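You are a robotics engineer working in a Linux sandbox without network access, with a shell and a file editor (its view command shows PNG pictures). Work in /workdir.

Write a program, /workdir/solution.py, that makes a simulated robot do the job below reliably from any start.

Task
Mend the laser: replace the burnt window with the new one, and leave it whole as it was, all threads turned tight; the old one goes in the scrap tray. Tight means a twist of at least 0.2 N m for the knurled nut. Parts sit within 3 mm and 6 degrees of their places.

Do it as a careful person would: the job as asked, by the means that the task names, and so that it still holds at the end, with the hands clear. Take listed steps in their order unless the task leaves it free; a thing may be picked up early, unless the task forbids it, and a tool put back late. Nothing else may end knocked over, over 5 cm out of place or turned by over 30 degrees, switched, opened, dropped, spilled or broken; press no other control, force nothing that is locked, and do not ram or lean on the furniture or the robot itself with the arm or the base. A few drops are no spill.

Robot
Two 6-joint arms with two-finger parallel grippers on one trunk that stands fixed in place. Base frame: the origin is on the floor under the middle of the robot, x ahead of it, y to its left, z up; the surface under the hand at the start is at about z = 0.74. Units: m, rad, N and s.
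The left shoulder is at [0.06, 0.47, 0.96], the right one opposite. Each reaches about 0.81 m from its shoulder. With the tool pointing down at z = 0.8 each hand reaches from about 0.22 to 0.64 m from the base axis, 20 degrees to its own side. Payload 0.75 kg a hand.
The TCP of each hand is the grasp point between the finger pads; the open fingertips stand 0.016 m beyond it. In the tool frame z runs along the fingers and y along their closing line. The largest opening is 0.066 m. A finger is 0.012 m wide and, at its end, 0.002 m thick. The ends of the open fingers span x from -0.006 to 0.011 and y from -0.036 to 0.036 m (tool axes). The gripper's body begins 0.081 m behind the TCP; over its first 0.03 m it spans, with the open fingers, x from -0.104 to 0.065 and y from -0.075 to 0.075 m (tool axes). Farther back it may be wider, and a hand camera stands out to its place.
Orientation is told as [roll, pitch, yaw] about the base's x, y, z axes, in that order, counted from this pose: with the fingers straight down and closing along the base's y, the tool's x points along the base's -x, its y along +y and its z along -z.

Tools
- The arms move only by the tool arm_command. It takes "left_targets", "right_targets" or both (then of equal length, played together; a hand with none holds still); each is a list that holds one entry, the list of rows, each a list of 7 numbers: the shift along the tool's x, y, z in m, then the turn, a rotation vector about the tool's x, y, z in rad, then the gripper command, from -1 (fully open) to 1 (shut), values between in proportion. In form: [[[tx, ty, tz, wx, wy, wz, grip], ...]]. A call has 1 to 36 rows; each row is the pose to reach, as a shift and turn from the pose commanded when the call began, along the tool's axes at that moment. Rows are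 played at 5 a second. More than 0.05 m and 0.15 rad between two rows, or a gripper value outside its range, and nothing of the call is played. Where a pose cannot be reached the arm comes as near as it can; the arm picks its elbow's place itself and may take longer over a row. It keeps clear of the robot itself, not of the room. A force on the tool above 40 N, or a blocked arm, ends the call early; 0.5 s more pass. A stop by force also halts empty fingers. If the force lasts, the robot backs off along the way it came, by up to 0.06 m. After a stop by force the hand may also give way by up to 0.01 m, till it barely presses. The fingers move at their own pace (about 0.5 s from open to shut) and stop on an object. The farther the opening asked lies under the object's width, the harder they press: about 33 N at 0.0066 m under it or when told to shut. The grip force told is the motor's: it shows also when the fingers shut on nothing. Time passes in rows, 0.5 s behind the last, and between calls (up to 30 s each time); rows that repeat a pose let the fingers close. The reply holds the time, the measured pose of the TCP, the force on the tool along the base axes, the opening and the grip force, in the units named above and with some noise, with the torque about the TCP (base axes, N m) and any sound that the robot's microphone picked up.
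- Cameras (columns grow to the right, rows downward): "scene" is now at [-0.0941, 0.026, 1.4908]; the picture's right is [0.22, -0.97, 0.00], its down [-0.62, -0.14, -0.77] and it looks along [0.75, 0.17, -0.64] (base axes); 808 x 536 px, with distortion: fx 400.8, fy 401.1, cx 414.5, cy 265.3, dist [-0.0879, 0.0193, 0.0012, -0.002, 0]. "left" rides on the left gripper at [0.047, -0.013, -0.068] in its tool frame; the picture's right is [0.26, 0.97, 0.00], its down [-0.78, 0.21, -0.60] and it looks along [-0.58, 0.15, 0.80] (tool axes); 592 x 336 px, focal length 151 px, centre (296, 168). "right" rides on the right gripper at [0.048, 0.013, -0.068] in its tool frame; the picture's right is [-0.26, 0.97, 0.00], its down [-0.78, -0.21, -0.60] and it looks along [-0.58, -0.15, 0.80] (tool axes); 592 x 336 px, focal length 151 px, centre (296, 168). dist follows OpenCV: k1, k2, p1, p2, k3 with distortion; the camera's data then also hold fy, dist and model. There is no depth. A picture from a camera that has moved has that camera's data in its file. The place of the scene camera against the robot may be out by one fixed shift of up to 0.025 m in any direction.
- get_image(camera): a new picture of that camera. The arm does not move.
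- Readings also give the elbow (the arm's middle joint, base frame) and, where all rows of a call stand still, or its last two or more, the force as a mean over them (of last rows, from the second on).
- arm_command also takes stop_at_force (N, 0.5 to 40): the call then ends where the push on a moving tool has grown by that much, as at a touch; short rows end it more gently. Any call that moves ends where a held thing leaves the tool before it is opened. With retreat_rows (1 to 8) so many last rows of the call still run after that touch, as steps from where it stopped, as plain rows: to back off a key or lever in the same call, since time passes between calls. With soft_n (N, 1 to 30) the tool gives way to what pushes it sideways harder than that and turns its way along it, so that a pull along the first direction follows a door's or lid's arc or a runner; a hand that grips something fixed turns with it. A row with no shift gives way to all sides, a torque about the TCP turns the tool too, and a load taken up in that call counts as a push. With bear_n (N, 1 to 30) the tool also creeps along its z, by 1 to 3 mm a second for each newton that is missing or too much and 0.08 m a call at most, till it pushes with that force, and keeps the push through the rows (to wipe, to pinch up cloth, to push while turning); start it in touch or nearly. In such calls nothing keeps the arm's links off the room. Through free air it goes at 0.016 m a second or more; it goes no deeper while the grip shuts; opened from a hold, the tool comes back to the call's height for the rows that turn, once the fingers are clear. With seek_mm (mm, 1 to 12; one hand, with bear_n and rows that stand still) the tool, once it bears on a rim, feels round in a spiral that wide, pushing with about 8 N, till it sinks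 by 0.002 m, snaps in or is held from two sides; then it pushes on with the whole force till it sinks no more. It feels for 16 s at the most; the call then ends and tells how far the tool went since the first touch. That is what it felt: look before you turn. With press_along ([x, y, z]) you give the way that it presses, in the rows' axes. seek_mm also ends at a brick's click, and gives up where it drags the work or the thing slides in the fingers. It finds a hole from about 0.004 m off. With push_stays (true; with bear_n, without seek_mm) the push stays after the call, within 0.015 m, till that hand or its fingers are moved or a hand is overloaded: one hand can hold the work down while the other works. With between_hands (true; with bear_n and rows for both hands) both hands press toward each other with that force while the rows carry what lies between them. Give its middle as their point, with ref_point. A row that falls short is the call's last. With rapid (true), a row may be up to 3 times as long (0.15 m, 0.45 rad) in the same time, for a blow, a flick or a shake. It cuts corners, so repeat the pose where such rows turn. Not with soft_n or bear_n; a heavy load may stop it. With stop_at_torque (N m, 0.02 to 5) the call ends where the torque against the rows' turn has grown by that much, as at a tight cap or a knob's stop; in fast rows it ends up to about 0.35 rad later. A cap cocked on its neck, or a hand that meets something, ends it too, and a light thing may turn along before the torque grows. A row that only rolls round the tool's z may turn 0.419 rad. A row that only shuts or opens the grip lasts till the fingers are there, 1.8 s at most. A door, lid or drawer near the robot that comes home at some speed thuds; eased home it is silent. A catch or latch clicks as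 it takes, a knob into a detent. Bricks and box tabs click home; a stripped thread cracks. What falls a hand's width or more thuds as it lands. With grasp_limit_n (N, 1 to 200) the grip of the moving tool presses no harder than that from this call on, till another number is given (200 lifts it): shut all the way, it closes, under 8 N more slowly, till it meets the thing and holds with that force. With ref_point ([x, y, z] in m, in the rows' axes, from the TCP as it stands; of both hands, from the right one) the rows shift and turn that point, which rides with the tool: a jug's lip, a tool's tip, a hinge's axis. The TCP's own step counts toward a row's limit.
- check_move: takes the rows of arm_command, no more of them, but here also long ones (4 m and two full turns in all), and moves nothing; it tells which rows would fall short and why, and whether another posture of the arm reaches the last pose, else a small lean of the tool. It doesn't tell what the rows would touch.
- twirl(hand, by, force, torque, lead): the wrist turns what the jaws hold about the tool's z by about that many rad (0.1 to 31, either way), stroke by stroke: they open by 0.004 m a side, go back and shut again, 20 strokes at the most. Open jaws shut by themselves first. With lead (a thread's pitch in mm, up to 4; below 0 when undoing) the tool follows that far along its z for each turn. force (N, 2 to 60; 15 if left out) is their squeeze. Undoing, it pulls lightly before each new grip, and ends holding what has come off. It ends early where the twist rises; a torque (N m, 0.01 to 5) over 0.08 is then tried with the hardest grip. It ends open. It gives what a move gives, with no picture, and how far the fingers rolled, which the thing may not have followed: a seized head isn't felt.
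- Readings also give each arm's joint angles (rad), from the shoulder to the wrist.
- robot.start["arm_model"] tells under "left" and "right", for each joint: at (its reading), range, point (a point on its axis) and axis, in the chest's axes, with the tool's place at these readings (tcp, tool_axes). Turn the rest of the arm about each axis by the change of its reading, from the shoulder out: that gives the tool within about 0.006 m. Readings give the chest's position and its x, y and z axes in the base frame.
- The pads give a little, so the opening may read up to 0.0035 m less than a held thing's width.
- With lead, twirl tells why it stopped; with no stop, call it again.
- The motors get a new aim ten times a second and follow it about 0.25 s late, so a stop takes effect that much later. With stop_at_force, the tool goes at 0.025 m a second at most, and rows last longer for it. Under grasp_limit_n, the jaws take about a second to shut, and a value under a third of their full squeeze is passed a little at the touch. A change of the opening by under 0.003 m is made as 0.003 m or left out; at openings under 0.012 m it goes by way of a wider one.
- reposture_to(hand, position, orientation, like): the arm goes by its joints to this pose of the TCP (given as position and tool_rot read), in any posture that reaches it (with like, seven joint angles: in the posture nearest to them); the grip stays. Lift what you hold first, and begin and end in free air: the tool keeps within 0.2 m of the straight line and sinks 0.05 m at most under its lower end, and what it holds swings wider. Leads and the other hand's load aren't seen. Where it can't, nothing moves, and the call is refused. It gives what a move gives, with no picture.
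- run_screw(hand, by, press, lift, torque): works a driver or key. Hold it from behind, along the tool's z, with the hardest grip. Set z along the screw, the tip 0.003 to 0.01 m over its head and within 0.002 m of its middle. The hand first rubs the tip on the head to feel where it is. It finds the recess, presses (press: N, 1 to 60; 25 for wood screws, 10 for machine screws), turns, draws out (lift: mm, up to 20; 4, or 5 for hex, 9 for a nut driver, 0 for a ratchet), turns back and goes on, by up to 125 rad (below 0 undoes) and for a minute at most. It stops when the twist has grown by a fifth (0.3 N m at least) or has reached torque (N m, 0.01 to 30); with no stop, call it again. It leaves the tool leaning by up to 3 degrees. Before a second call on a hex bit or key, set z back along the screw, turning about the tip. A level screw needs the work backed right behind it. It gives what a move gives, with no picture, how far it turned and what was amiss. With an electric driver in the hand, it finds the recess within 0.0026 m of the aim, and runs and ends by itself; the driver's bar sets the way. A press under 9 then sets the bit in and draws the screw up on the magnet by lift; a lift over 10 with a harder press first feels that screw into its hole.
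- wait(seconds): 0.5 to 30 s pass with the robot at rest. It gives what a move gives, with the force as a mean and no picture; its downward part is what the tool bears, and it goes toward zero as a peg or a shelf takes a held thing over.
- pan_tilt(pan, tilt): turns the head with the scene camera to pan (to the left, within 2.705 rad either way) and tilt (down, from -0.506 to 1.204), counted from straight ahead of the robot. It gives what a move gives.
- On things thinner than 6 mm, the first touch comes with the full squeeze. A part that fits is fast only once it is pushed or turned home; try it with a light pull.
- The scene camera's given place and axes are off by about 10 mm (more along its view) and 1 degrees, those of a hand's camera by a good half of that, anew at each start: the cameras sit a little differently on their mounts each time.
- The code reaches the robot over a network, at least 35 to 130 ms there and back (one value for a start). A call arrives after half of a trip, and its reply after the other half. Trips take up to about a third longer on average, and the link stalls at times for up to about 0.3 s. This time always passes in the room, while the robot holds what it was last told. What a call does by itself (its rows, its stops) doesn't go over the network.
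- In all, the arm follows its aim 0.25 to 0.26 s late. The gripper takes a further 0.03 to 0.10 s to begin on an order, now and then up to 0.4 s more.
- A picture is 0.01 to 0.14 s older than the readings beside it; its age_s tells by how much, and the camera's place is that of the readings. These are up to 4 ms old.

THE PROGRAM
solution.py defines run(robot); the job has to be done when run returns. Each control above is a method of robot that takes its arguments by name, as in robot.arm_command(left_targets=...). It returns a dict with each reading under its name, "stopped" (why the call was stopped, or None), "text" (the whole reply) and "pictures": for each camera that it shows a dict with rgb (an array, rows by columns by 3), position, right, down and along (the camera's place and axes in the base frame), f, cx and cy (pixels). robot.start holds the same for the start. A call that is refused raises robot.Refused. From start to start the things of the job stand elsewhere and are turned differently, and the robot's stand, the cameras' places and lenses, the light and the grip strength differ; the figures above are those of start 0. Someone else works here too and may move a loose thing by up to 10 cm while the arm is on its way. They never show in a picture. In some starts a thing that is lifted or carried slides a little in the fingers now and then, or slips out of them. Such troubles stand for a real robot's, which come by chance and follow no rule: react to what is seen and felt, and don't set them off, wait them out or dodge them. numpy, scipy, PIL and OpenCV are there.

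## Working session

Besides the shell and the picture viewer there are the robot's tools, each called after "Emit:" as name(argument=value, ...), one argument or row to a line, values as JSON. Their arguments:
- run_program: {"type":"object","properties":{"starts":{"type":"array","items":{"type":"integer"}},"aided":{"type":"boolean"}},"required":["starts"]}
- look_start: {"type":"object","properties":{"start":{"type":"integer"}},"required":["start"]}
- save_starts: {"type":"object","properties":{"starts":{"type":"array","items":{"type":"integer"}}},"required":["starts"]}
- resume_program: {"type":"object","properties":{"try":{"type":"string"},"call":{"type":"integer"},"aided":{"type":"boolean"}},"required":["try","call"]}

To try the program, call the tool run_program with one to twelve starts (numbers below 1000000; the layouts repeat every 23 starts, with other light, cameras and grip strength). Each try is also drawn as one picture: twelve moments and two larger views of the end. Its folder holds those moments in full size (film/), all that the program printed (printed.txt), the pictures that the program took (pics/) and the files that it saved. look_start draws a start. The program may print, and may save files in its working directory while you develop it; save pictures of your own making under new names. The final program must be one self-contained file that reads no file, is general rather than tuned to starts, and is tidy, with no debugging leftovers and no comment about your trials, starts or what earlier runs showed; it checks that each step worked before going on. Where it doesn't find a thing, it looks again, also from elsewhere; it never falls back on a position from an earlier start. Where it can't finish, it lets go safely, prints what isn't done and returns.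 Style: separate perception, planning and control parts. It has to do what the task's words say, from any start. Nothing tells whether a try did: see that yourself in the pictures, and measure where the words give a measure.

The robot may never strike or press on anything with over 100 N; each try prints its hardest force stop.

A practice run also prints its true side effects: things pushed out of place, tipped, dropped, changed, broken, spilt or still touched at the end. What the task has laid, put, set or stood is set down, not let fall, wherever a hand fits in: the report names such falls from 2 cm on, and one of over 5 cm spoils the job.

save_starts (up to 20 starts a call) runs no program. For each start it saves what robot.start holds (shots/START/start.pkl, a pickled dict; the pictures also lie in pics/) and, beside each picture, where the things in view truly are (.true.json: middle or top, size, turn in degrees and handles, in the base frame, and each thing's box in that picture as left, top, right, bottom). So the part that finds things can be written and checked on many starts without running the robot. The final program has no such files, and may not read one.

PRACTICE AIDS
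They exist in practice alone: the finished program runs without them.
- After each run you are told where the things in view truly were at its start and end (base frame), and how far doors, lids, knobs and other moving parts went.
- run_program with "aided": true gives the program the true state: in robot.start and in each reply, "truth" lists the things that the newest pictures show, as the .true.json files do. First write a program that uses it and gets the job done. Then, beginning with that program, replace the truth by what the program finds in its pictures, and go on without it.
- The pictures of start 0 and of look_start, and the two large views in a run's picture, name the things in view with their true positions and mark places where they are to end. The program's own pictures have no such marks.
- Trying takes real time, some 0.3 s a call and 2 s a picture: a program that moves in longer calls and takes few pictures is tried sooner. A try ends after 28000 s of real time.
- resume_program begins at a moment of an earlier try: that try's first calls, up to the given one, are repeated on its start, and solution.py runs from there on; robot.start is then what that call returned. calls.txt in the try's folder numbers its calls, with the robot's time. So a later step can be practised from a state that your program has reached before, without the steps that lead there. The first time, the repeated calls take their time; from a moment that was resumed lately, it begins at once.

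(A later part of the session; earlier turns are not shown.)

```bash
cd /workdir; cat dev/src/c_view.py dev/src/d_survey.py
```

```text
# ======================================================================
# Perception: fitting shapes to the edges in a picture
# ======================================================================

def camera_pose(picture):
    return pose(picture["position"], nearest_turn(np.array([picture["right"], picture["down"], picture["along"]]).T))


class View:
    """One picture, the pose of its camera and the things known to block its sight."""

    def __init__(self, picture, camera, screens=()):
        self.rgb = np.asarray(picture["rgb"])
        self.camera, self.screens = camera, list(screens)
        self.focal = np.array([picture["f"], picture.get("fy", picture["f"])], float)
        self.centre = np.array([picture["cx"], picture["cy"]]) - 0.5
        self.warp = np.array(picture.get("dist", np.zeros(5)), float)
        self.size = np.array(self.rgb.shape[1::-1])
        level = max(np.percentile(self.rgb[::4, ::4].mean(axis=2), 80), 30.0)
        light = self.rgb.astype(np.float32) / np.float32(level)
        r, _, b = cv2.split(cv2.GaussianBlur(light, (0, 0), 1.0))
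        # Edges are looked for in the three colours and in the hue, which parts steel from shadow.
        self.tone = np.dstack([cv2.GaussianBlur(np.sqrt(0.6 * light + 0.01), (0, 0), 0.6), 1.5 * (b - r) / (b + r + 0.25)])
        self._ridges = None

    def correct(self, motion):
        """Moves the camera, and the screens that ride with it."""
        self.camera = motion @ self.camera
        self.screens = [(shape, motion @ T) for shape, T in self.screens]

    def pixels(self, points):
        """Where points of the camera frame show."""
        flat = points[..., :2] / np.maximum(points[..., 2:], 1e-4)
        if self.warp.any():
            k1, k2, p1, p2, k3 = self.warp
            x, y = np.clip(flat[..., 0], -3, 3), np.clip(flat[..., 1], -3, 3)
            r2 = x * x + y * y
            swell = 1 + r2 * (k1 + r2 * (k2 + r2 * k3))
            flat = np.stack([x * swell + 2 * p1 * x * y + p2 * (r2 + 2 * x * x),
                             y * swell + p1 * (r2 + 2 * y * y) + 2 * p2 * x * y], -1)
        return flat * self.focal + self.centre

    def project(self, points):
        return self.pixels(carry(inverse(self.camera), points))

    def normals(self, points, tangents):
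        run = self.pixels(points + 1e-5 * tangents) - self.pixels(points)
        run /= np.linalg.norm(run, axis=-1, keepdims=True) + 1e-15
        return np.stack([-run[..., 1], run[..., 0]], -1)

    def shows(self, points, screens=()):
        """Which points are in the picture and behind nothing."""
        local = carry(inverse(self.camera), points)
        at = self.pixels(local)
        clear = (local[:, 2] > 0.01) & (at > 3).all(axis=1) & (at < self.size - 4).all(axis=1)
        clear[clear] = ~hidden(self.screens + list(screens), self.camera[:3, 3], points[clear])
        return clear

    def marks(self, things):
        """The edge points of (shape, pose) pairs that can be seen, with their tangents."""
        points, tangents = [], []
        for shape, T in things:
            eye = carry(inverse(T), self.camera[:3, 3])
            for edge in (edge for solid in shape for edge in solid.marks(eye)):
                points.append(carry(T, edge[0]))
                tangents.append(edge[1] @ T[:3, :3].T)
        points, tangents = np.vstack(points), np.vstack(tangents)
        clear = self.shows(points, things)
        return points[clear], tangents[clear]

    def edges_across(self, at, normals, reach, rising=False):
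        """Offsets and strengths of the edges along each normal; rising keeps dark-to-light ones."""
        steps = np.arange(-reach - 0.5, reach + 0.6, 0.5)
        along = np.c_[-normals[:, 1], normals[:, 0]]
        profile = 0
        for side in (-1, 0, 1):
            grid = (at[:, None] + steps[:, None] * normals[:, None] + side * along[:, None]).astype(np.float32)
            profile = profile + cv2.remap(self.tone, grid[..., 0], grid[..., 1], cv2.INTER_LINEAR,
                                          borderMode=cv2.BORDER_REPLICATE)
        slope = (profile[:, 2:] - profile[:, :-2]) / 3
        slope = slope[..., :3].mean(axis=2) if rising else np.linalg.norm(slope, axis=2)
        before, peak, after = slope[:, :-2], slope[:, 1:-1], slope[:, 2:]
        found = (peak > before) & (peak >= after) & (peak > 0.015)
        offset = steps[2:-2] + 0.25 * (before - after) / np.minimum(before - 2 * peak + after, -1e-9)
        return np.where(found, offset, 1e3), np.where(found, np.minimum(peak / 0.06, 1), 0)

    def ridges(self):
        """Blurred edge strength for eight directions of the normal."""
        if self._ridges is None:
            dx, dy = (cv2.Sobel(self.tone, cv2.CV_32F, *order, scale=1 / 8) for order in ((1, 0), (0, 1)))
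            xx, xy, yy = (dx * dx).sum(axis=2), (dx * dy).sum(axis=2), (dy * dy).sum(axis=2)
            strength = np.clip((np.sqrt(xx + yy) - 0.012) / 0.04, 0, 1)
            angle = np.arctan2(2 * xy, xx - yy) / 2
            self._ridges = np.array([cv2.GaussianBlur(strength * np.cos(angle - k * np.pi / 8) ** 16, (0, 0), 2.0)
                                     for k in range(8)])
        return self._ridges


class Fit:
    """Slides a rigid group of things until its edges lie on those of a view.

    The group turns about and shifts along the axes of pivot; doubt holds the
    standard deviations of those three turns and three shifts. Afterwards
    motion is the correction found, score the share of marks that met an edge
    and count the number of marks in sight.
    """

    NOISE_PX = 2.0

    def __init__(self, view, things, pivot, doubt, tries=4):
        self.view, self.things, self.pivot = view, things, pivot
        self.doubt = np.array(doubt, float)
        self.motion, self.score, self.count = np.eye(4), 0.0, 0
        self.spread = self.doubt
        trials = [self._refine(start, (2.5, 1.8, 1.2)) for start in self._starts(tries)]
        trials = [trial for trial in trials if trial]
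        best = trials and self._refine(max(trials, key=self._merit)[0], (1.2, 0.9, 0.8))
        if best:
            self.change, self.score, self.count, self.spread = best
            self.motion = self._motion(self.change)

    def _motion(self, change):
        return self.pivot @ pose(change[3:], turn(change[:3])) @ inverse(self.pivot)

    def _merit(self, trial):
        return trial[1] - 0.004 * ((trial[0] / self.doubt) ** 2).sum()

    def _marks(self, change):
        motion = self._motion(change)
        return self.view.marks([(shape, motion @ T) for shape, T in self.things])

    def _starts(self, tries):
        """The prior guess, and the best distinct ones of many guesses around it."""
        starts = [np.zeros(6)]
        points, tangents = self._marks(starts[0])
        if tries < 2 or len(points) < 12:
            return starts
        view, dice = self.view, np.random.default_rng(1)
        few = dice.permutation(len(points))[:160]
        to_camera = inverse(view.camera)
        normals = view.normals(carry(to_camera, points[few]), tangents[few] @ to_camera[:3, :3].T)
        layer = np.round(np.arctan2(normals[:, 1], normals[:, 0]) * 8 / np.pi).astype(int) % 8
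        local = carry(inverse(self.pivot), points[few])
        guesses = dice.normal(size=(400 * tries, 6)) * self.doubt * 1.2
        for narrowing in (0.35, 0.15, 0):
            moved = local @ turn(guesses[:, :3]).transpose(0, 2, 1) + guesses[:, None, 3:]
            at = view.pixels(carry(to_camera @ self.pivot, moved))
            cell = np.clip(np.round(at), 0, view.size - 1).astype(int)
            merit = view.ridges()[layer, cell[..., 1], cell[..., 0]].mean(axis=1)
            order = np.argsort(0.001 * ((guesses / self.doubt) ** 2).sum(axis=1) - merit)
            if narrowing:
                kept = guesses[order[:10 * tries]]
                spawn = np.repeat(kept, 20, axis=0)
                guesses = np.vstack([kept, spawn + dice.normal(size=spawn.shape) * self.doubt * narrowing])
        chosen = []
        for i in order[:40 * tries]:
            if len(chosen) < tries and all(np.linalg.norm(at[i] - at[j], axis=1).mean() > 2.5 for j in chosen):
                chosen.append(i)
        return starts + list(guesses[chosen])

    def _edges(self, at, normals, reach):
        return self.view.edges_across(at, normals, reach)

    def _refine(self, change, widths):
        view, to_camera = self.view, inverse(self.view.camera)
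        axes = to_camera[:3, :3] @ self.pivot[:3, :3]
        prior = np.diag(self.doubt ** -2.0)
        for width in widths:
            points, tangents = self._marks(change)
            if len(points) < 12:
                return None
            points = carry(to_camera, points)
            normals = view.normals(points, tangents @ to_camera[:3, :3].T)
            offset, strength = self._edges(view.pixels(points), normals, np.ceil(2.5 * width + 1))
            depth = points[:, 2:]
            pull = view.focal[0] / depth * np.c_[normals, -(normals * points[:, :2]).sum(axis=1)[:, None] / depth]
            lever = points - carry(to_camera @ self.pivot, change[3:])
            slopes = np.c_[np.cross(lever, pull) @ axes, pull @ axes]
            step = np.zeros(6)
            for _ in range(4):
                miss = offset - (slopes @ step)[:, None]
                vote = strength * np.exp(-0.5 * (miss / width) ** 2)
                total = vote.sum(axis=1)
                weighted = slopes.T * (total / (total + 0.2) / self.NOISE_PX ** 2)
                stiffness = weighted @ slopes + prior
                mean_miss = (vote * miss).sum(axis=1) / (total + 1e-9)
                step += np.linalg.solve(stiffness, weighted @ mean_miss - prior @ (change + step))
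            change = change + step
        return change, vote.max(axis=1).mean(), len(points), np.sqrt(np.diag(np.linalg.inv(stiffness)))


class FingerFit(Fit):
    """Fits the outline of the dark fingers, with the tool frame as the world."""

    NOISE_PX = 1.0

    def __init__(self, view, opening, doubt):
        self.outline = finger_marks(opening)
        super().__init__(view, [], view.camera, doubt, tries=6)

    def _marks(self, change):
        motion = self._motion(change)
        points, tangents = carry(motion, self.outline[0]), self.outline[1] @ motion[:3, :3].T
        clear = self.view.shows(points)
        return points[clear], tangents[clear]

    def _edges(self, at, normals, reach):
        return self.view.edges_across(at, normals, reach, rising=True)


# ======================================================================
# Perception: finding things by their colour, and the cameras on the hands
# ======================================================================

class Overview:
    """A view laid out on a level grid, its colours taken relative to the table's."""

    STEP = 3 * MM
    CORNER = np.array([0.15, -0.6])
    CELLS = np.stack(np.meshgrid(np.arange(190), np.arange(420), indexing="ij"), -1) * STEP + CORNER
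    # Beyond these cells are the leaflet, with its pictures of the parts, and the next table.
    WORKPLACE = (CELLS[..., 0] < 0.62) & (abs(CELLS[..., 1]) < 0.54)
    RIM = 11 * MM

    def __init__(self, view):
        self.view = view
        self.logs = np.log(cv2.GaussianBlur(view.rgb.astype(np.float32), (0, 0), 0.6) + 8)
        self.table = np.zeros(3, np.float32)
        colours, seen = self.layer(0)
        lit = seen & (abs(self.CELLS - (0.42, 0)) < (0.2, 0.5)).all(axis=2) & (colours[..., 2] > np.log(45))
        if lit.any():
            self.table = np.median(colours[lit], axis=0)

    def sample(self, points):
        """Redness, blueness and brightness at rows of points, and which are in sight."""
        at = self.view.project(points).astype(np.float32)
        r, g, b = cv2.split(cv2.remap(self.logs, at[..., 0], at[..., 1], cv2.INTER_LINEAR))
        seen = self.view.shows(points.reshape(-1, 3)).reshape(r.shape)
        return np.dstack([r - g, b - g, (r + g + b) / 3]) - self.table, seen

    def layer(self, height):
        return self.sample(np.dstack([self.CELLS, np.full(self.CELLS.shape[:2], TABLE_Z + height)]))

    def bare_table(self):
        """Which cells show nothing but the table."""
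        colours, seen = self.layer(0)
        return seen & bare(cv2.blur(colours, (3, 3)))

    def patch(self, T, half, height):
        """The colours seen on a level patch of a thing."""
        points = grid(np.linspace(-half[0], half[0], 9), np.linspace(-half[1], half[1], 15), [height])
        colours, seen = self.sample(carry(T, points)[None])
        return colours[seen]

    def shows(self, kind, T):
        """Whether the colour of that kind shows at a pose."""
        colours = self.patch(T, np.array(kind.half) * 0.7, kind.level)
        return len(colours) > 10 and kind.colour(colours).mean() > 0.4

    def is_clear(self, T):
        """Whether a window shows the green of clear glass, not soot."""
        colours = self.patch(T, (6 * MM, 6 * MM), WINDOW.height)
        return len(colours) > 10 and glassy(colours).mean() > 0.5

    def shows_fitting(self, T):
        """Whether a brass fitting of the air jet block shows right under the nearer end of a nozzle."""
        end = np.copysign(FITTING_Y, carry(inverse(T), self.view.camera[:3, 3])[1])
        colours = self.patch(T @ pose((0, end, 0)), (2.5 * MM, 1.5 * MM), FITTING_Z)
        return len(colours) > 10 and brass(colours).mean() > 0.25

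    def novelty(self, earlier, height):
        """How much each cell differs both from its surroundings and from an earlier overview, soft shadows aside."""
        now, before = (overview.layer(height)[0] * (2, 2, 1) for overview in (self, earlier))
        details = [np.linalg.norm(layer - cv2.blur(layer, (21, 21)), axis=2) for layer in (now, now - before)]
        return ramp(np.minimum(*details), 0.08, 0.24)

    def search(self, kind, height=0.0, count=4, least=0.4, earlier=None):
        """The poses at which a patch of that kind's outline stands out, the best first.

        It stands out by its colour, or by being new since an earlier overview.
        """
        colours, seen = self.layer(height + kind.level)
        match = kind.colour(colours) if earlier is None else self.novelty(earlier, height + kind.level)
        match, seen = (match * seen).astype(np.float32), seen.astype(np.float32)
        spill = min(kind.level, kind.height - kind.level)
        reach = int(np.hypot(*np.add(kind.half, spill + self.RIM)) / self.STEP)
        around = np.stack(np.mgrid[-reach:reach + 1, -reach:reach + 1], -1) * self.STEP
        yaws = [0.0] if kind is NUT else np.arange(-90, 90, 5) * DEG
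        merits = []
        for yaw in yaws:
            local = around @ turn(UP * yaw)[:2, :2]
            beyond = np.linalg.norm(local, axis=2) - NUT_RADIUS if kind is NUT else (abs(local) - kind.half).max(axis=2)
            inner = ramp(beyond, self.STEP / 2, -self.STEP / 2)
            rim = ramp(beyond, 0, 2 * spill) * (beyond < spill + self.RIM)
            means = []
            for mask, share in ((inner, 0.6), (rim, 0.5)):
                mask = (mask / mask.sum()).astype(np.float32)
                means.append(cv2.filter2D(match, -1, mask) / np.maximum(cv2.filter2D(seen, -1, mask), share))
            merits.append(means[0] - 1.5 * means[1])
        merit, best_yaw = np.max(merits, axis=0) * self.WORKPLACE, np.argmax(merits, axis=0)
        found = []
        while len(found) < count and merit.max() > least:
            cell = np.unravel_index(merit.argmax(), merit.shape)
            found.append(level_pose((*self.CELLS[cell], TABLE_Z + height), yaws[best_yaw[cell]]))
            merit[np.linalg.norm(self.CELLS - self.CELLS[cell], axis=2) < kind.half[1] + self.RIM] = 0
        return found

    def centred(self, kind, guess):
        """A level guess, moved to the middle of the patch of colour around it and turned along that."""
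        colours, seen = self.layer(guess[2, 3] - TABLE_Z + 18 * MM)
        cells = self.CELLS[seen & (kind.colour(colours) > 0.5)]
        for _ in range(4):
            near = cells[(abs((cells - guess[:2, 3]) @ guess[:2, :2]) < np.add(kind.half, 0.018)).all(axis=1)]
            if len(near) < 10:
                break
            across = np.linalg.eigh(np.cov(near.T))[1][:, 0]
            guess = level_pose((*near.mean(axis=0), guess[2, 3]), np.arctan2(across[1], across[0]))
        return guess


def fit_thing(view, shape, T, doubt, tries=4, least=0.55):
    """The pose of a thing that is expected at T, or None if it does not show there."""
    fit = Fit(view, [(shape, T)], T, doubt, tries)
    return fit.motion @ T if fit.score > least and fit.count >= 20 else None


def fit_loose(view, kind, T, doubt, tries, marks=20):
    """How well a loose part shows near T with at least so many marks, and its pose; the axes of doubt are level ones."""
    shape = FALLEN_NUT if kind is NUT and not upright(T) else kind.shape
    fit = Fit(view, [(shape, T)], level_pose(carry(T, UP * kind.level), yaw_of(T)), doubt, tries)
    return fit.score * (fit.count >= marks), fit.motion @ T


def follow(view, part, distance, angle):
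    """Brings the pose of a loose part up to date; tells whether it showed near the old one."""
    kind, tipping = part.kind, 0.01 if part.kind in (NUT, TRAY) else 0.04
    # In a flat line of sight, an error of the camera's pitch shows as one of height.
    height = max(3 * MM, distance * np.linalg.norm(unit(view.camera[:3, 3] - part.pose[:3, 3])[:2]))
    score, seen = fit_loose(view, kind, part.pose, [tipping, tipping, angle, distance, distance, height], 8)
    # A nut may mirror the table, so its outline alone will do if that fits well.
    coloured = kind is TRAY or kind is NUT and score > 0.62 or Overview(view).shows(kind, seen)
    if score < (0.4 if kind is NUT else 0.46) or not coloured:
        return False
    part.pose = seen
    return True


def attitudes(kind):
    """The ways in which a part may have come to rest."""
    if kind is NUT:
        lying = [level_pose((0, 0, 0), yaw) @ resting(NUT, (tilt, 0, 0))
                 for tilt, yaw in grid((PROPPED, np.pi / 2), np.arange(0, 360, 30) * DEG)]
        return [resting(NUT, (0, 0, 0)), resting(NUT, (np.pi, 0, 0))] + lying
    rolls = (0.35, 0.75, 1.2, np.pi / 2) + (2.08,) * (kind is NOZZLE)
    spins = [(0, roll, 0) for roll in rolls] + [(pitch, 0, 0) for pitch in (0.2, 0.55)]
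    return [resting(kind, (0, 0, 0))] + [resting(kind, way * np.array(spin)) for spin in spins for way in (1, -1)]


def lies_over(point, half, T):
    """Whether a point is over the oblong with that half outline about a pose."""
    return (abs(carry(inverse(T), point)[:2]) < half).all()


def fit_fallen(view, part, guess, laser, flats):
    """The likeliest poses of a part that has come to rest anyhow near a level guess, each after its score.

    A nut may lie on one of the flats, each given by half its outline, its height and its pose.
    """
    overview, kind = Overview(view), part.kind
    near = [T for T in overview.search(kind, guess[2, 3] - TABLE_Z) if apart(T, guess) < 0.045]
    guess = min(near, key=lambda T: apart(T, guess), default=guess)
    if kind is NUT:
        grounds = {max([guess[2, 3]] + [TABLE_Z + top for half, top, T in flats if lies_over(point, half, T)])
                   for point in ring_marks(guess[:3, 3], 8 * MM, 6)[0]}
        fits = [fit_loose(view, kind, pose((*guess[:2, 3], ground)) @ A, [0.03, 0.03, 0.15, 4 * MM, 4 * MM, 3 * MM], 4, 40)
                for ground in grounds for A in attitudes(kind)]
    else:
        middle, doubt = overview.centred(kind, guess), [0.09, 0.15, 0.08, 7 * MM, 10 * MM, 6 * MM]
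        starts = [middle @ resting(kind, (0, 0, 0))] if near else []
        starts += [(guess if near and not on_edge(A) else middle) @ A for A in attitudes(kind)]
        fits = [fit_loose(view, kind, start, doubt, 6, 50) for start in starts]

    def likely(score, T):
        foot = np.r_[carry(T, UP * kind.level)[:2], lowest(kind, T) + 4 * MM]
        if score < (0.4 if kind is NUT else 0.5) or not on_edge(T) and clearance([(BODY[:3], laser)], foot[None]) < 0:
            return False
        if kind is NUT:
            return foot[2] < TABLE_Z + 0.04 or lies_over(foot, (PLATE_X, PLATE_Y), laser)
        return overview.shows(kind, T) and (not part.clean or on_edge(T) or overview.is_clear(T))
    return sorted((fit for fit in fits if likely(*fit)), key=lambda fit: -fit[0])[:5]


def agreement(views, T):
    """How well a nut at about T shows in all of several views, each of which may be a little off."""
    pivot, doubt = level_pose(carry(T, UP * NUT.level)), [0.02, 0.02, 0.05, 4 * MM, 4 * MM, 2 * MM]
    fits = [Fit(view, [(FALLEN_NUT, T)], pivot, doubt) for view in views]
    # The few marks of an upright nut also fit one that stands on its head, so that one gets a start.
    return np.mean([fit.score if fit.count >= 30 else 0.45 for fit in fits]) + 0.08 * (tilt_of(T) > 2.5)


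def suspects(view, earlier, part, others, heights, last):
    """Level poses at which a view shows what may be a part, each with the trust it earns: 1 where it plainly lies so.

    others are the things known to be elsewhere. What has a nut's size and is new
    since an earlier view comes first, then good likenesses near the last known
    place, at any of the heights. Faint ones count too: a plate on its edge shows
    little. Nothing is plain where a hand has already failed to pick it up.
    """
    view.screens += swollen(others, 4 * MM)
    overview, kind = Overview(view), part.kind
    found = [(0.0, pose(last[:3, 3]), 0.0)] if kind is NUT and last[2, 3] < TABLE_Z + 0.01 else []
    fresh = overview.search(kind, least=0.45, earlier=Overview(earlier)) if earlier and kind is NUT else []
    for height in heights:
        for guess in overview.search(kind, height, least=0.4 if kind in (NUT, TRAY) else 0.22):
            score, T = fit_loose(view, kind, guess, [0.03, 0.04, 0.08, 6 * MM, 6 * MM, 3 * MM], 6)
            plain = kind is not NUT and score > (0.4 if kind is TRAY else 0.58) and tilt_of(T) < 0.14 and not height
            plain = plain and (kind is not WINDOW or overview.is_clear(T) == part.clean)
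            plain = plain and all(apart(T, tool) > 0.03 for tool in part.tried)
            guess = level_pose((*T[:2, 3], TABLE_Z), yaw_of(T)) if plain else guess
            found.append((apart(guess, last) - 0.3 * score - plain, guess, float(plain)))
    return [(guess, 0.15) for guess in fresh] + [suspect[1:] for suspect in sorted(found, key=lambda suspect: suspect[0])]


def unchanged(view, earlier, part, T, share=0.7):
    """Whether that share of a part's place at T is in sight, and looks as in an earlier view, if there is one."""
    points = carry(T, part.underside + UP * part.kind.level)
    x, y = np.round(view.project(points[view.shows(points)])).astype(int).T
    if earlier is None or len(x) < share * len(points):
        return False
    return (abs(view.tone[y, x] - earlier.tone[y, x]).max(axis=1) > 0.08).mean() < 0.1


class Scout:
    """The scene camera, set right by the laser."""

    def __init__(self, robot):
        self.robot, self.error = robot, np.eye(4)

    def view(self):
        picture = self.robot.get_image(camera="scene")["pictures"]["scene"]
        return View(picture, self.error @ camera_pose(picture), [PLATFORM])

    def find_laser(self, things, seat):
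        """The pose of the whole laser, given in its own frame with the seat of its nozzle."""
        for pan in (0.0, 0.3, -0.3):
            self.robot.pan_tilt(pan=pan, tilt=0.82)
            view = self.view()
            for guess in Overview(view).search(NOZZLE, seat[2, 3]):
                guess = guess @ inverse(seat)
                fit = Fit(view, [(shape, guess @ T) for shape, T in things], guess,
                          [0.01, 0.01, 0.06, 10 * MM, 7 * MM, 10 * MM], 6)
                if fit.score > 0.58:
                    seen = fit.motion @ guess
                    laser = level_pose((*seen[:2, 3], TABLE_Z), yaw_of(seen))
                    self.error = laser @ inverse(seen) @ self.error
                    return laser
        raise Trouble("the laser is not in sight")


class Eye:
    """The camera on a hand. Its fingers tell how it is mounted, the laser where the hand truly is."""

    def __init__(self, robot, arm):
        self.robot, self.arm, self.mount = robot, arm, None

    def _picture(self):
        return self.robot.get_image(camera=self.arm.side)["pictures"][self.arm.side]

    def calibrate(self):
        picture = self._picture()
        view = View(picture, inverse(self.arm.reading) @ camera_pose(picture))
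        fit = FingerFit(view, self.arm.opening, [0.006] * 3 + [4 * MM, 4 * MM, 10 * MM])
        if fit.score > 0.75:
            self.mount = inverse(fit.motion) @ view.camera
        return self.mount is not None

    def view(self):
        tool = self.arm.tool
        return View(self._picture(), tool @ self.mount, [(finger_shape(max(self.arm.opening, 0)), tool), PLATFORM])

    def sight(self, view, things, angle, distance, tries=3):
        """Corrects the arm's pose by things whose places are known; tells whether they showed."""
        tool = self.arm.tool
        fit = Fit(view, things, pose(tool[:3, 3]), [angle] * 3 + [distance] * 3, tries)
        if fit.score < 0.55 or fit.count < 15:
            return False
        self.arm.believe(inverse(fit.motion) @ tool)
        view.correct(inverse(fit.motion))
        return True
```

```bash
cd /workdir; cat dev/src/e_chain.py dev/src/e_plan.py
```

```text
# ======================================================================
# Planning: what an arm can reach
# ======================================================================

BASE, SHOULDER, ELBOW, ROLL = 0, 1, 2, 5
HAND_LENGTH = 0.1997
FULL_OPENING = 66 * MM


def hand_pose(place, yaw, lean=(0, 0, 0)):
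    return pose(place, turn(lean) @ turn(UP * yaw) @ TOOL_DOWN)


def heading(T):
    """Splits a tool's orientation into its yaw and its lean."""
    axis = np.cross(UP, -T[:3, 2])
    lean = unit(axis) * np.arctan2(np.linalg.norm(axis), -T[2, 2])
    return yaw_of(turn(-lean) @ T[:3, :3] @ TOOL_DOWN), lean


def wrist_of(T):
    return T[:3, 3] - HAND_LENGTH * T[:3, 2]


def shares(steps):
    """How much of a move of so many steps is done after each row, easing in and out."""
    speeds = np.ones(int(steps) + 1)
    if steps > 2:
        speeds = np.r_[0.25, 0.5, 0.75, speeds[2:], 0.65, 0.3]
    return np.cumsum(speeds) / speeds.sum()


class Chain:
    """The six turning joints of one arm, as the robot describes them."""

    JOINTS = [0, 1, 3, 4, 5, 6]
    REACH = 0.603

    def __init__(self, start, side):
        model = start["arm_model"][side]
        chest = pose(start["chest position"], np.array(start["chest axes"]).T)
        self.rest = np.array(model["at"])[self.JOINTS]
        self.range = np.array(model["range"])[self.JOINTS]
        self.points = carry(chest, np.array(model["point"])[self.JOINTS])
        self.axes = np.array([unit(chest[:3, :3] @ model["axis"][j]) for j in self.JOINTS])
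        self.home = chest @ pose(model["tcp"], nearest_turn(np.array(model["tool_axes"]).T))
        self.shoulder, self.sign = self.points[SHOULDER], 1 if side == "left" else -1

    def tool(self, angles):
        """The tool's pose, and how it shifts and turns with each joint."""
        T, axes, points = np.eye(4), [], []
        for axis, point, spin in zip(self.axes, self.points, turn(self.axes * (angles - self.rest)[:, None])):
            axes.append(T[:3, :3] @ axis)
            points.append(carry(T, point))
            T = T @ pose(point - spin @ point, spin)
        T = T @ self.home
        return T, np.vstack([np.cross(axes, T[:3, 3] - np.array(points)).T, np.array(axes).T])

    def solve(self, goal, angles):
        """The joint angles for a pose, in the posture of the given ones."""
        for _ in range(40):
            T, rates = self.tool(angles)
            miss = np.concatenate(gap(T, goal))
            if abs(miss).max() < 1e-5:
                break
            step = np.linalg.solve(rates.T @ rates + 1e-6 * np.eye(6), rates.T @ miss)
            angles = angles + step / max(1, abs(step).max() / 0.25)
            angles[ELBOW] = max(angles[ELBOW], 0.3)
        return angles

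    def with_shoulder(self, angles, shoulder):
        """The same place of the tool from another shoulder angle, at the cost of a slight tilt."""
        rates = self.tool(angles)[1] * np.array([1, 1, 1, 0.02, 0.02, 0.02])[:, None]
        change = shoulder - angles[SHOULDER]
        others = np.linalg.lstsq(np.delete(rates, SHOULDER, axis=1), -rates[:, SHOULDER] * change, rcond=None)[0]
        return angles + np.insert(others, SHOULDER, change)

    def arc(self, angles, shoulder, elbow):
        """Poses along a turn of shoulder and elbow, with the hand's orientation kept."""
        start = self.tool(angles)[0]
        change = np.array([0, shoulder, elbow, 0, 0, 0])
        return [shifted(start, wrist_of(self.tool(angles + share * change)[0]) - wrist_of(start))
                for share in shares(max(abs(shoulder) / 0.035, abs(elbow) / 0.07))]

    def tuck(self, T, by):
        """Poses that swing the hand toward the shoulder about the wrist."""
        axis = unit(np.cross(UP, wrist_of(T) - self.shoulder))
        about = pose(wrist_of(T))
        return [about @ pose(axes=turn(axis * by * share)) @ inverse(about) @ T for share in shares(by / 0.1)]

    def radius(self, T):
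        return np.linalg.norm((T[:3, 3] - self.shoulder)[:2])

    def stretch(self, T):
        return np.linalg.norm(wrist_of(T) - self.shoulder)

    def bearing(self, T):
        away = wrist_of(T) - self.shoulder
        return np.arctan2(-self.sign * away[1], away[0])

    def roll(self, T):
        return wrap(self.bearing(T) + self.sign * heading(T)[0])

    def within_reach(self, T, stretch=REACH):
        """Leans a pose about its TCP until the wrist can be there."""
        for _ in range(6):
            excess = self.stretch(T) - stretch
            if excess < 1e-5:
                break
            axis = np.cross(T[:3, 2], unit(wrist_of(T) - self.shoulder))
            T = pose(T[:3, 3], turn(axis * excess / HAND_LENGTH / max(axis @ axis, 0.2)) @ T[:3, :3])
        return T

    def reaches(self, T, stretch=0.59):
        """Whether a pose leaves every joint some room."""
        if not 0.2 < self.stretch(T) < stretch or abs(self.roll(T)) > 2.85:
            return False
        angles = self.solve(T, np.array([self.bearing(T), 0.6, 1.2, 0.0, 1.3, self.roll(T)]))
        room = np.minimum(angles - self.range[:, 0], self.range[:, 1] - angles)
        return bool((room > (0.1, 0.04, 0.1, 0.1, 0.1, 0.12)).all())

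    def path(self, start, goal, pace):
        """Poses along the straight way, turning as the roll joint allows."""
        (yaw0, lean0), (yaw1, lean1) = heading(start), heading(goal)
        swing = wrap(yaw1 - yaw0)
        needed = self.sign * (self.roll(goal) - self.roll(start) - self.bearing(goal) + self.bearing(start))
        swing += 2 * np.pi * np.round((needed - swing) / (2 * np.pi))
        shift = goal[:3, 3] - start[:3, 3]
        steps = max(np.linalg.norm(shift) / pace, abs(swing) / 0.125, np.linalg.norm(lean1 - lean0) / 0.1)
        return [hand_pose(start[:3, 3] + s * shift, yaw0 + s * swing, lean0 + s * (lean1 - lean0))
                for s in shares(steps)]


# ======================================================================
# Planning: what lies where, how to grip it and where to put it
# ======================================================================

# The tool's pose as seen from the middle of the pads' hold on a nut.
FROM_PADS = pose((0, 0, -9 * MM))
NUT_PADS = NUT.tips + FINGERTIP[2] + FROM_PADS[2, 3]
# How far a hand that is at the table may lean: with its camera underneath, and with it on top.
LEANS = (-0.93, 0.68)
# The attitudes in which a nut may be let go, the most upright first.
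NUT_RELEASES = [resting(NUT, (way * tilt, 0, 0))
                for tilt, way in grid((0, 0.12, 0.22, PROPPED, np.pi / 2, 1.78, 1.98, np.pi), (1, -1))[1:-1]]


def plate_grip(kind, way, lean=0.25, cant=0.0, along=0.0):
    """The tool's pose on a plate, gripped across; way +1 leans the wrist toward the plate's +y."""
    tips = max(kind.tips, 2.5 * MM + abs(cant) * FULL_OPENING / 2)
    return hand_pose((0, along, tips), way * np.pi / 2, (-way * lean, cant, 0)) @ pose(-FINGERTIP)


def nut_grips(P, easy):
    """Grips on a nut that lies at P, with their costs; easy is the yaw that suits the arm.

    The fingers take its head, or both ends of one that lies level. Leaning
    one way to pick a fallen nut up, and the other to set it down, turns it.
    """
    if abs(P[2, 2]) < 0.7:
        ways = [(np.arctan2(P[1, 2], P[0, 2]) + k * np.pi / 2, NUT_HEIGHT / 2 if k % 2 else NUT_PADS)
                for k in range(0, 4, 1 if abs(P[2, 2]) < 0.2 else 2)]
    else:
        ways = [(easy + swing, NUT_PADS) for swing in np.arange(-3, 3.1, 0.5)]
    for (yaw, along), lean in itertools.product(ways, np.arange(-10, 8) * 0.09):
        T = level_pose(carry(P, UP * along), yaw) @ hand_pose((0, 0, 0), 0, (0, lean, 0)) @ FROM_PADS
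        T = shifted(T, UP * max(lowest(NUT, P) + 3 * MM - carry(T, FINGER[:2])[:, 2].min(), 0))
        grip = inverse(P) @ T
        awkward = max(3 * lean, -6 * lean) + 5 * by_ends(grip) + 10 * (slant(grip) > 0.1)
        yield abs(wrap(yaw - easy)) + awkward + 10 * least_tilt(NUT, grip), grip


def plate_grips(kind, easy):
    """Grips on a plate, with their costs; easy is the way that suits the arm."""
    alongs, cants = ((0, 0.012, -0.012), [0]) if kind is NOZZLE else ((0, 0.018, -0.018, 0.034, -0.034), (0, 0.1, -0.1))
    for way, lean, cant, along in grid((1, -1), (0.25, 0.1, 0.4, 0.55, 0, -0.15, -0.3, -0.45), cants, alongs):
        cost = abs(lean - 0.25) + 5 * abs(cant) + 12 * abs(along) + 0.2 * (way != easy)
        yield cost, plate_grip(kind, way, lean, cant, along)


def approach(T, opening):
    """Points that a hand passes on the last of its way to T."""
    points = carry(T, np.vstack([finger_points(opening), PALM]))
    return np.vstack([points - back * T[:3, 2] for back in (0, 0.04, 0.08)])


def slant(grip):
    """The angle between a hand and the upright axis of the part that it grips."""
    return np.arccos(np.clip(-grip[2, 2], -1, 1))


def by_ends(grip):
    """Whether the fingers close along a nut's axis."""
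    return abs(grip[2, 1]) > 0.7


def ways_down(kind, grip):
    """The attitudes in which a hand can set a part down, the most upright first."""
    def possible(T):
        return LEANS[0] < np.arctan2(T[2, 0], -T[2, 2]) < LEANS[1] and abs(T[2, 1]) < 0.3
    return (A for A in NUT_RELEASES if possible(A @ grip)) if kind is NUT else [np.eye(4)]


def least_tilt(kind, grip):
    """How nearly upright a part can be set down once it is gripped so."""
    return min((tilt_of(A) for A in ways_down(kind, inverse(squared(inverse(grip))))), default=np.pi)


def settled(P):
    """The pose that a part takes when it is let go at P: it tips onto its base, or a nut onto its side."""
    tilt = tilt_of(P)
    rest = 0 if tilt < 0.3 else np.pi / 2 if 1.6 < tilt < 2.1 else tilt
    return pose(P[:3, 3], turn(unit(np.cross(UP, P[:3, 2])) * (rest - tilt)) @ P[:3, :3])


def squared(hold):
    """A part's pose in the tool frame once the pads have centred it, with its x along their closing line."""
    if by_ends(inverse(hold)):
        return hold
    x, z = np.array([0, np.copysign(1, hold[1, 0]), 0]), unit(hold[:3, 2] * (1, 0, 1))
    return pose(hold[:3, 3] * (1, 0, 1), np.c_[x, np.cross(z, x), z])


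def stroke_pose(arm, place, way):
    """The tool's pose on a nut whose underside is at place, ready for a half turn; way +1 is clockwise.

    Where the arm cannot hold the hand upright, it leans about the pads.
    """
    pads = place + UP * NUT_PADS
    yaw = way * np.pi / 2 - arm.chain.sign * arm.chain.bearing(hand_pose(pads, 0))
    T = hand_pose(pads, yaw) @ FROM_PADS
    for _ in range(3):
        T = pose(pads, arm.as_true(arm.chain.within_reach(arm.as_read(T), 0.597))[:3, :3]) @ FROM_PADS
    return T


class Part:
    """A thing that can be moved.

    pose is where it was last seen and seat its place on the laser; without is a
    view of the scene from a time when it was surely not on the table, and tried
    holds the tool's poses in the attempts to pick it up since it was last held.
    """

    def __init__(self, name, kind, seat=(0, 0, 0), seated=False, clean=False):
        self.name, self.kind, self.seat, self.seated, self.clean = name, kind, pose(seat), seated, clean
        self.pose, self.without, self.tried, self.half_turns = None, None, [], 0
        self.half = np.max([hull.corners[:, :2] for hull in kind.bulk], axis=(0, 1))
        self.underside = grid(np.linspace(-1, 1, 4) * self.half[0], np.linspace(-1, 1, 9) * self.half[1], [0])


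class Bench:
    """What is known of the things on the table."""

    # Where the body of a gripper may be: off the robot, the walls, the leaflet and the table.
    AIRSPACE = np.array([(0.185, -0.545, TABLE_Z + 0.016), (0.66, 0.545, 2)])
    # How much wider than a part the fingers open, and how far they keep from other things.
    ROOMY, CRAMPED = (16 * MM, 8 * MM), (9 * MM, 1.5 * MM)
    CLOSE, PRESS_OPENING = 18 * MM, 62 * MM

    def __init__(self):
        self.tray = Part("scrap tray", TRAY)
        self.new = Part("new window", WINDOW, (0, 0, BODY_TOP), clean=True)
        self.burnt = Part("burnt window", WINDOW, (0, 0, BODY_TOP), seated=True)
        self.block = Part("air jet block", BLOCK, (0, 0, 93 * MM), seated=True)
        self.nozzle = Part("nozzle", NOZZLE, (0, 0, 107.8 * MM), seated=True)
        self.nuts = [Part("left nut", NUT, (0, STUD_Y, 115 * MM), seated=True),
                     Part("right nut", NUT, (0, -STUD_Y, 115 * MM), seated=True)]
        self.parts = [self.tray, self.new, self.burnt, self.block, self.nozzle, *self.nuts]
        self.bare = None
        self.place_laser(np.eye(4))

    def place_laser(self, laser):
        self.laser = laser
        for part in self.parts:
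            if part.seated:
                part.pose = self.seat(part)

    def seat(self, part):
        return self.laser @ part.seat

    def seat_for(self, part, grip, arm):
        """The seat of a plate, turned end for end if the wrist would else lie on the far side."""
        return min((self.seat(part), self.seat(part) @ HALF_TURN), key=lambda P: arm.chain.stretch(P @ grip))

    @property
    def top(self):
        return TABLE_Z + (LASER_TOP if self.nozzle.seated else STUD_TOP)

    @property
    def plates(self):
        """The plates that are on the studs."""
        return [part for part in self.parts if part.seated and part.kind is not NUT]

    @property
    def stack(self):
        """The height of the uppermost face of the laser."""
        return max([BODY_TOP] + [part.seat[2, 3] + thickness(part.kind) for part in self.plates])

    def _others(self, *parts):
        return [part for part in self.parts if part.pose is not None and part not in parts]

    def loose(self, *without):
        return [part for part in self._others(*without) if not part.seated]

    def laser_things(self, *without):
        return [(BODY, self.laser)] + [(p.kind.shape, p.pose) for p in self._others(*without) if p.seated]

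    def buried(self):
        """The plates that lie under another one."""
        return sorted(self.plates, key=lambda plate: plate.seat[2, 3])[:-1]

    def things(self, *without):
        return [(BODY, self.laser)] + [(p.kind.bulk, p.pose) for p in self._others(*without)]

    def solids(self, *without):
        return [(BODY_BULK, self.laser)] + [(p.kind.bulk, p.pose) for p in self._others(*without)]

    def flats(self, part):
        """What a part may come to lie on: half the outline, the height and the pose of each."""
        plates = [plate for plate in self.loose(part, self.tray, *self.nuts) if upright(plate.pose)]
        return [(BASE_HALF, BASE_TOP, self.laser)] + [(p.kind.half, thickness(p.kind), p.pose) for p in plates]

    def is_taken(self, part, T):
        """Whether another part is known to be where a part at T would have its middle."""
        middle = carry(T, [UP * part.kind.level])
        return any(clearance([(other.kind.bulk, other.pose)], middle) < 0 for other in self._others(part))

    def in_tray(self, part):
        return part.pose is not None and lies_over(part.pose[:3, 3], (0.04, 0.06), self.tray.pose)

    def on_table(self, part):
        return part.pose is not None and lowest(part.kind, part.pose) < TABLE_Z + 0.04

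    def hand_fits(self, arm, part, T, opening, margin):
        """Whether a hand can come to T along its own axis, touching nothing but the part."""
        palm, (low, high) = carry(T, PALM), self.AIRSPACE
        if carry(arm.as_read(T), PALM)[:, 0].min() < low[0] or (palm[:, 1:] < low[1:]).any() or (palm > high - margin).any():
            return False
        return arm.reaches(T, stretch=0.588) and clearance(self.solids(part), approach(T, opening)) > margin

    def neighbours(self, part, points):
        """The other loose things that come close to some points."""
        return [other for other in self.loose(part) if clearance([(other.kind.bulk, other.pose)], points) < self.CLOSE]

    def opening(self, arm, part, P, grip, fits=(ROOMY, CRAMPED)):
        """How far the fingers open for a grip on a part that lies at P; None where they have no room."""
        T, floor = P @ grip, min(TABLE_Z, lowest(part.kind, P))
        for slack, margin in fits:
            opening = part.kind.width + slack
            if carry(T, finger_points(opening))[:, 2].min() > floor and self.hand_fits(arm, part, T, opening, margin):
                return opening
        return None

    def in_sight(self, part, P, T):
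        """Whether a hand at T has a free sight of a part at P."""
        return not hidden(self.things(part), carry(T, LENS), carry(P, [UP * part.kind.level])).any()

    def grips(self, arm, part, P, suits):
        """The tool's possible poses in the frame of a part that lies at P, the easiest first; none that failed twice."""
        sign = arm.chain.sign
        options = nut_grips(P, sign * np.pi / 2) if part.kind is NUT else plate_grips(part.kind, sign * np.sign(P[1, 1]))

        def failures(T):
            return sum(apart(T, other) < 0.02 and T[:3, 0] @ other[:3, 0] > 0.85 for other in part.tried)
        options = [grip for _, grip in sorted(options, key=lambda option: option[0])
                   if suits(part, grip) and failures(P @ grip) < 2]
        for fit, grip in itertools.product((self.ROOMY, self.CRAMPED), options):
            if self.opening(arm, part, P, grip, [fit]):
                if fit is self.CRAMPED or self.in_sight(part, P, backed(P @ grip, 0.08)):
                    yield grip

    def hovers(self, arm, part, P, heights):
        """Poses from which a hand's camera has a free sight of a place, the nearest first."""
        target, inward = P[:3, 3] + UP * 0.012, unit(np.cross(UP, arm.chain.shoulder - P[:3, 3]))
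        off_platform, off_wall = np.array([(0, 0.35, 0), (np.copysign(0.35, P[1, 3]), 0, 0)])
        leans = (np.zeros(3), 0.3 * inward, 0.6 * inward, off_platform, off_platform + 0.3 * inward, off_wall)
        for height, swing in grid(heights, (0, -1.1, 1.1, -2.2, 2.2, 3.1)):
            for lean in leans:
                T = backed(hand_pose(target, arm.chain.sign * (np.pi / 2 + swing), lean), height)
                if self.in_sight(part, P, T) and self.hand_fits(arm, part, T, FULL_OPENING, 0.015):
                    yield T
                    break

    def _sweeps(self, arm, part, T, shift):
        return all(self.hand_fits(arm, part, shifted(T, share * shift), self.PRESS_OPENING, 4 * MM) for share in (0, 0.5, 1))

    def topples(self, arm, part):
        """Ways to push a plate that stands on its edge over onto its base: the tool's pose and its shift."""
        P, corners = part.pose, carry(part.pose, part.kind.shape[0].corners)
        crest, baseward = corners[np.argsort(corners[:, 2])[4:]].mean(axis=0), -unit(P[:3, 2] * (1, 1, 0))
        flat = carry(level_pose((*crest[:2], TABLE_Z + 5 * MM), yaw_of(P)), part.underside)
        ways = [baseward] if part.kind is NOZZLE else [baseward, -baseward]
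        for way in sorted(ways, key=lambda way: -clearance(self.solids(part), flat + 0.03 * way)):
            behind = level_pose(crest - 0.028 * way - 0.016 * UP, yaw_of(P))
            for cant, lean, yaw in grid((0, 0.2, -0.2), (0, 0.25, -0.25), (0, np.pi)):
                T = behind @ hand_pose((0, 0, 0), yaw, (cant, lean, 0)) @ pose(-FINGERTIP)
                if self._sweeps(arm, part, T, 0.055 * way):
                    yield T, 0.055 * way

    def drags(self, arm, part):
        """Ways to draw a plate aside with the fingertips on its top: the tool's pose and its shift, the shortest first."""
        P, others, rim = part.pose, self.solids(part), carry(part.pose, part.underside)
        rim[:, 2] = np.maximum(rim[:, 2], TABLE_Z) + 5 * MM
        least = min(clearance(others, rim), 3 * MM) - 1.5 * MM
        presses = [P @ hand_pose((0, 0, thickness(part.kind)), yaw, (0, lean, 0)) @ pose(-FINGERTIP)
                   for lean, yaw in grid((0, 0.3, -0.3, 0.5, -0.5), (0, np.pi))]
        presses = [T for T in presses if self.hand_fits(arm, part, T, self.PRESS_OPENING, 4 * MM)]
        for length, angle in grid((0.04, 0.07, 0.1, 0.14), yaw_of(P) + np.arange(12) * np.pi / 6) if presses else ():
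            shift = length * np.array([np.cos(angle), np.sin(angle), 0])
            swept = np.vstack([rim + share * shift for share in np.linspace(0.1, 1, 10)])
            if clearance(others, swept) > least and swept[:, 0].min() > min(rim[:, 0].min(), 0.2) - MM:
                yield from itertools.islice(((T, shift) for T in presses if self._sweeps(arm, part, T, shift)), 1)

    @staticmethod
    def suits_laser(part, grip):
        """Whether a part that is held so can be put on the studs."""
        if part.kind is NUT:
            return slant(grip) < 0.1
        lean = (grip[:3, :3].T @ -UP)[:2]
        return -0.45 < lean[0] < -0.15 and abs(lean[1]) < 0.08 and abs(grip[1, 3]) < 0.018

    def _room(self, part, reserved):
        """For each cell of an Overview, how far the bare table reaches around it."""
        free = self.bare.copy()
        for half, T in [(BASE_HALF, self.laser)] + [(p.half, p.pose) for p in self._others(part)] + reserved:
            free &= (abs((Overview.CELLS - T[:2, 3]) @ T[:2, :2]) > half).any(axis=2)
        return cv2.distanceTransform(free.astype(np.uint8), cv2.DIST_L2, 5) * Overview.STEP

    def spots(self, arm, part, grip, reserved, shared=False, attitude=np.eye(4)):
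        """Poses on the bare table at which an arm can put a part down in an attitude, the best first.

        Shared ones lie between the arms. The others keep to the arm's own side,
        to leave the middle free.
        """
        room = self._room(part, reserved)
        places = grid(np.arange(0.27, 0.585, 0.01), np.arange(-0.45, 0.455, 0.01))
        own, other = (np.linalg.norm(places * (1, side) - arm.chain.shoulder[:2], axis=1) for side in (1, -1))
        cost = 4 * np.maximum(own - 0.5, 0) + 4 * np.maximum(0.34 - own, 0)
        cost += 4 * np.maximum(0.3 - places[:, 0], 0) + 2 * np.maximum(places[:, 0] - self.laser[0, 3] - 0.01, 0)
        if shared:
            cost += 3 * np.maximum(other - 0.5, 0)
        else:
            cost += np.maximum(0.66 - other, 0) + 0.3 * np.linalg.norm(places - self.laser[:2, 3], axis=1)
        easy = arm.chain.sign * np.pi / 2 - heading(attitude @ grip)[0]
        options = []
        for swing in np.arange(-3, 5) * np.pi / 4:
            covered = places[:, None] + (part.underside @ turn(UP * (easy + swing)).T)[:, :2]
            least = room[tuple(np.round((covered - Overview.CORNER) / Overview.STEP).astype(int).T)].min(axis=0)
            total = cost + 0.12 * abs(swing) - 6 * np.minimum(least, 0.042)
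            usable = (least > 0.022) & (own < (0.53 if part.kind is NOZZLE else 0.62))
            options += [(total[i], i, easy + swing) for i in np.flatnonzero(usable)]
        options.sort()
        for _, i, yaw in options[:300] + options[300::11]:
            spot = level_pose((*places[i], TABLE_Z), yaw) @ attitude
            if self.hand_fits(arm, part, spot @ grip, part.kind.width + self.ROOMY[0], self.ROOMY[1]):
                yield spot
```

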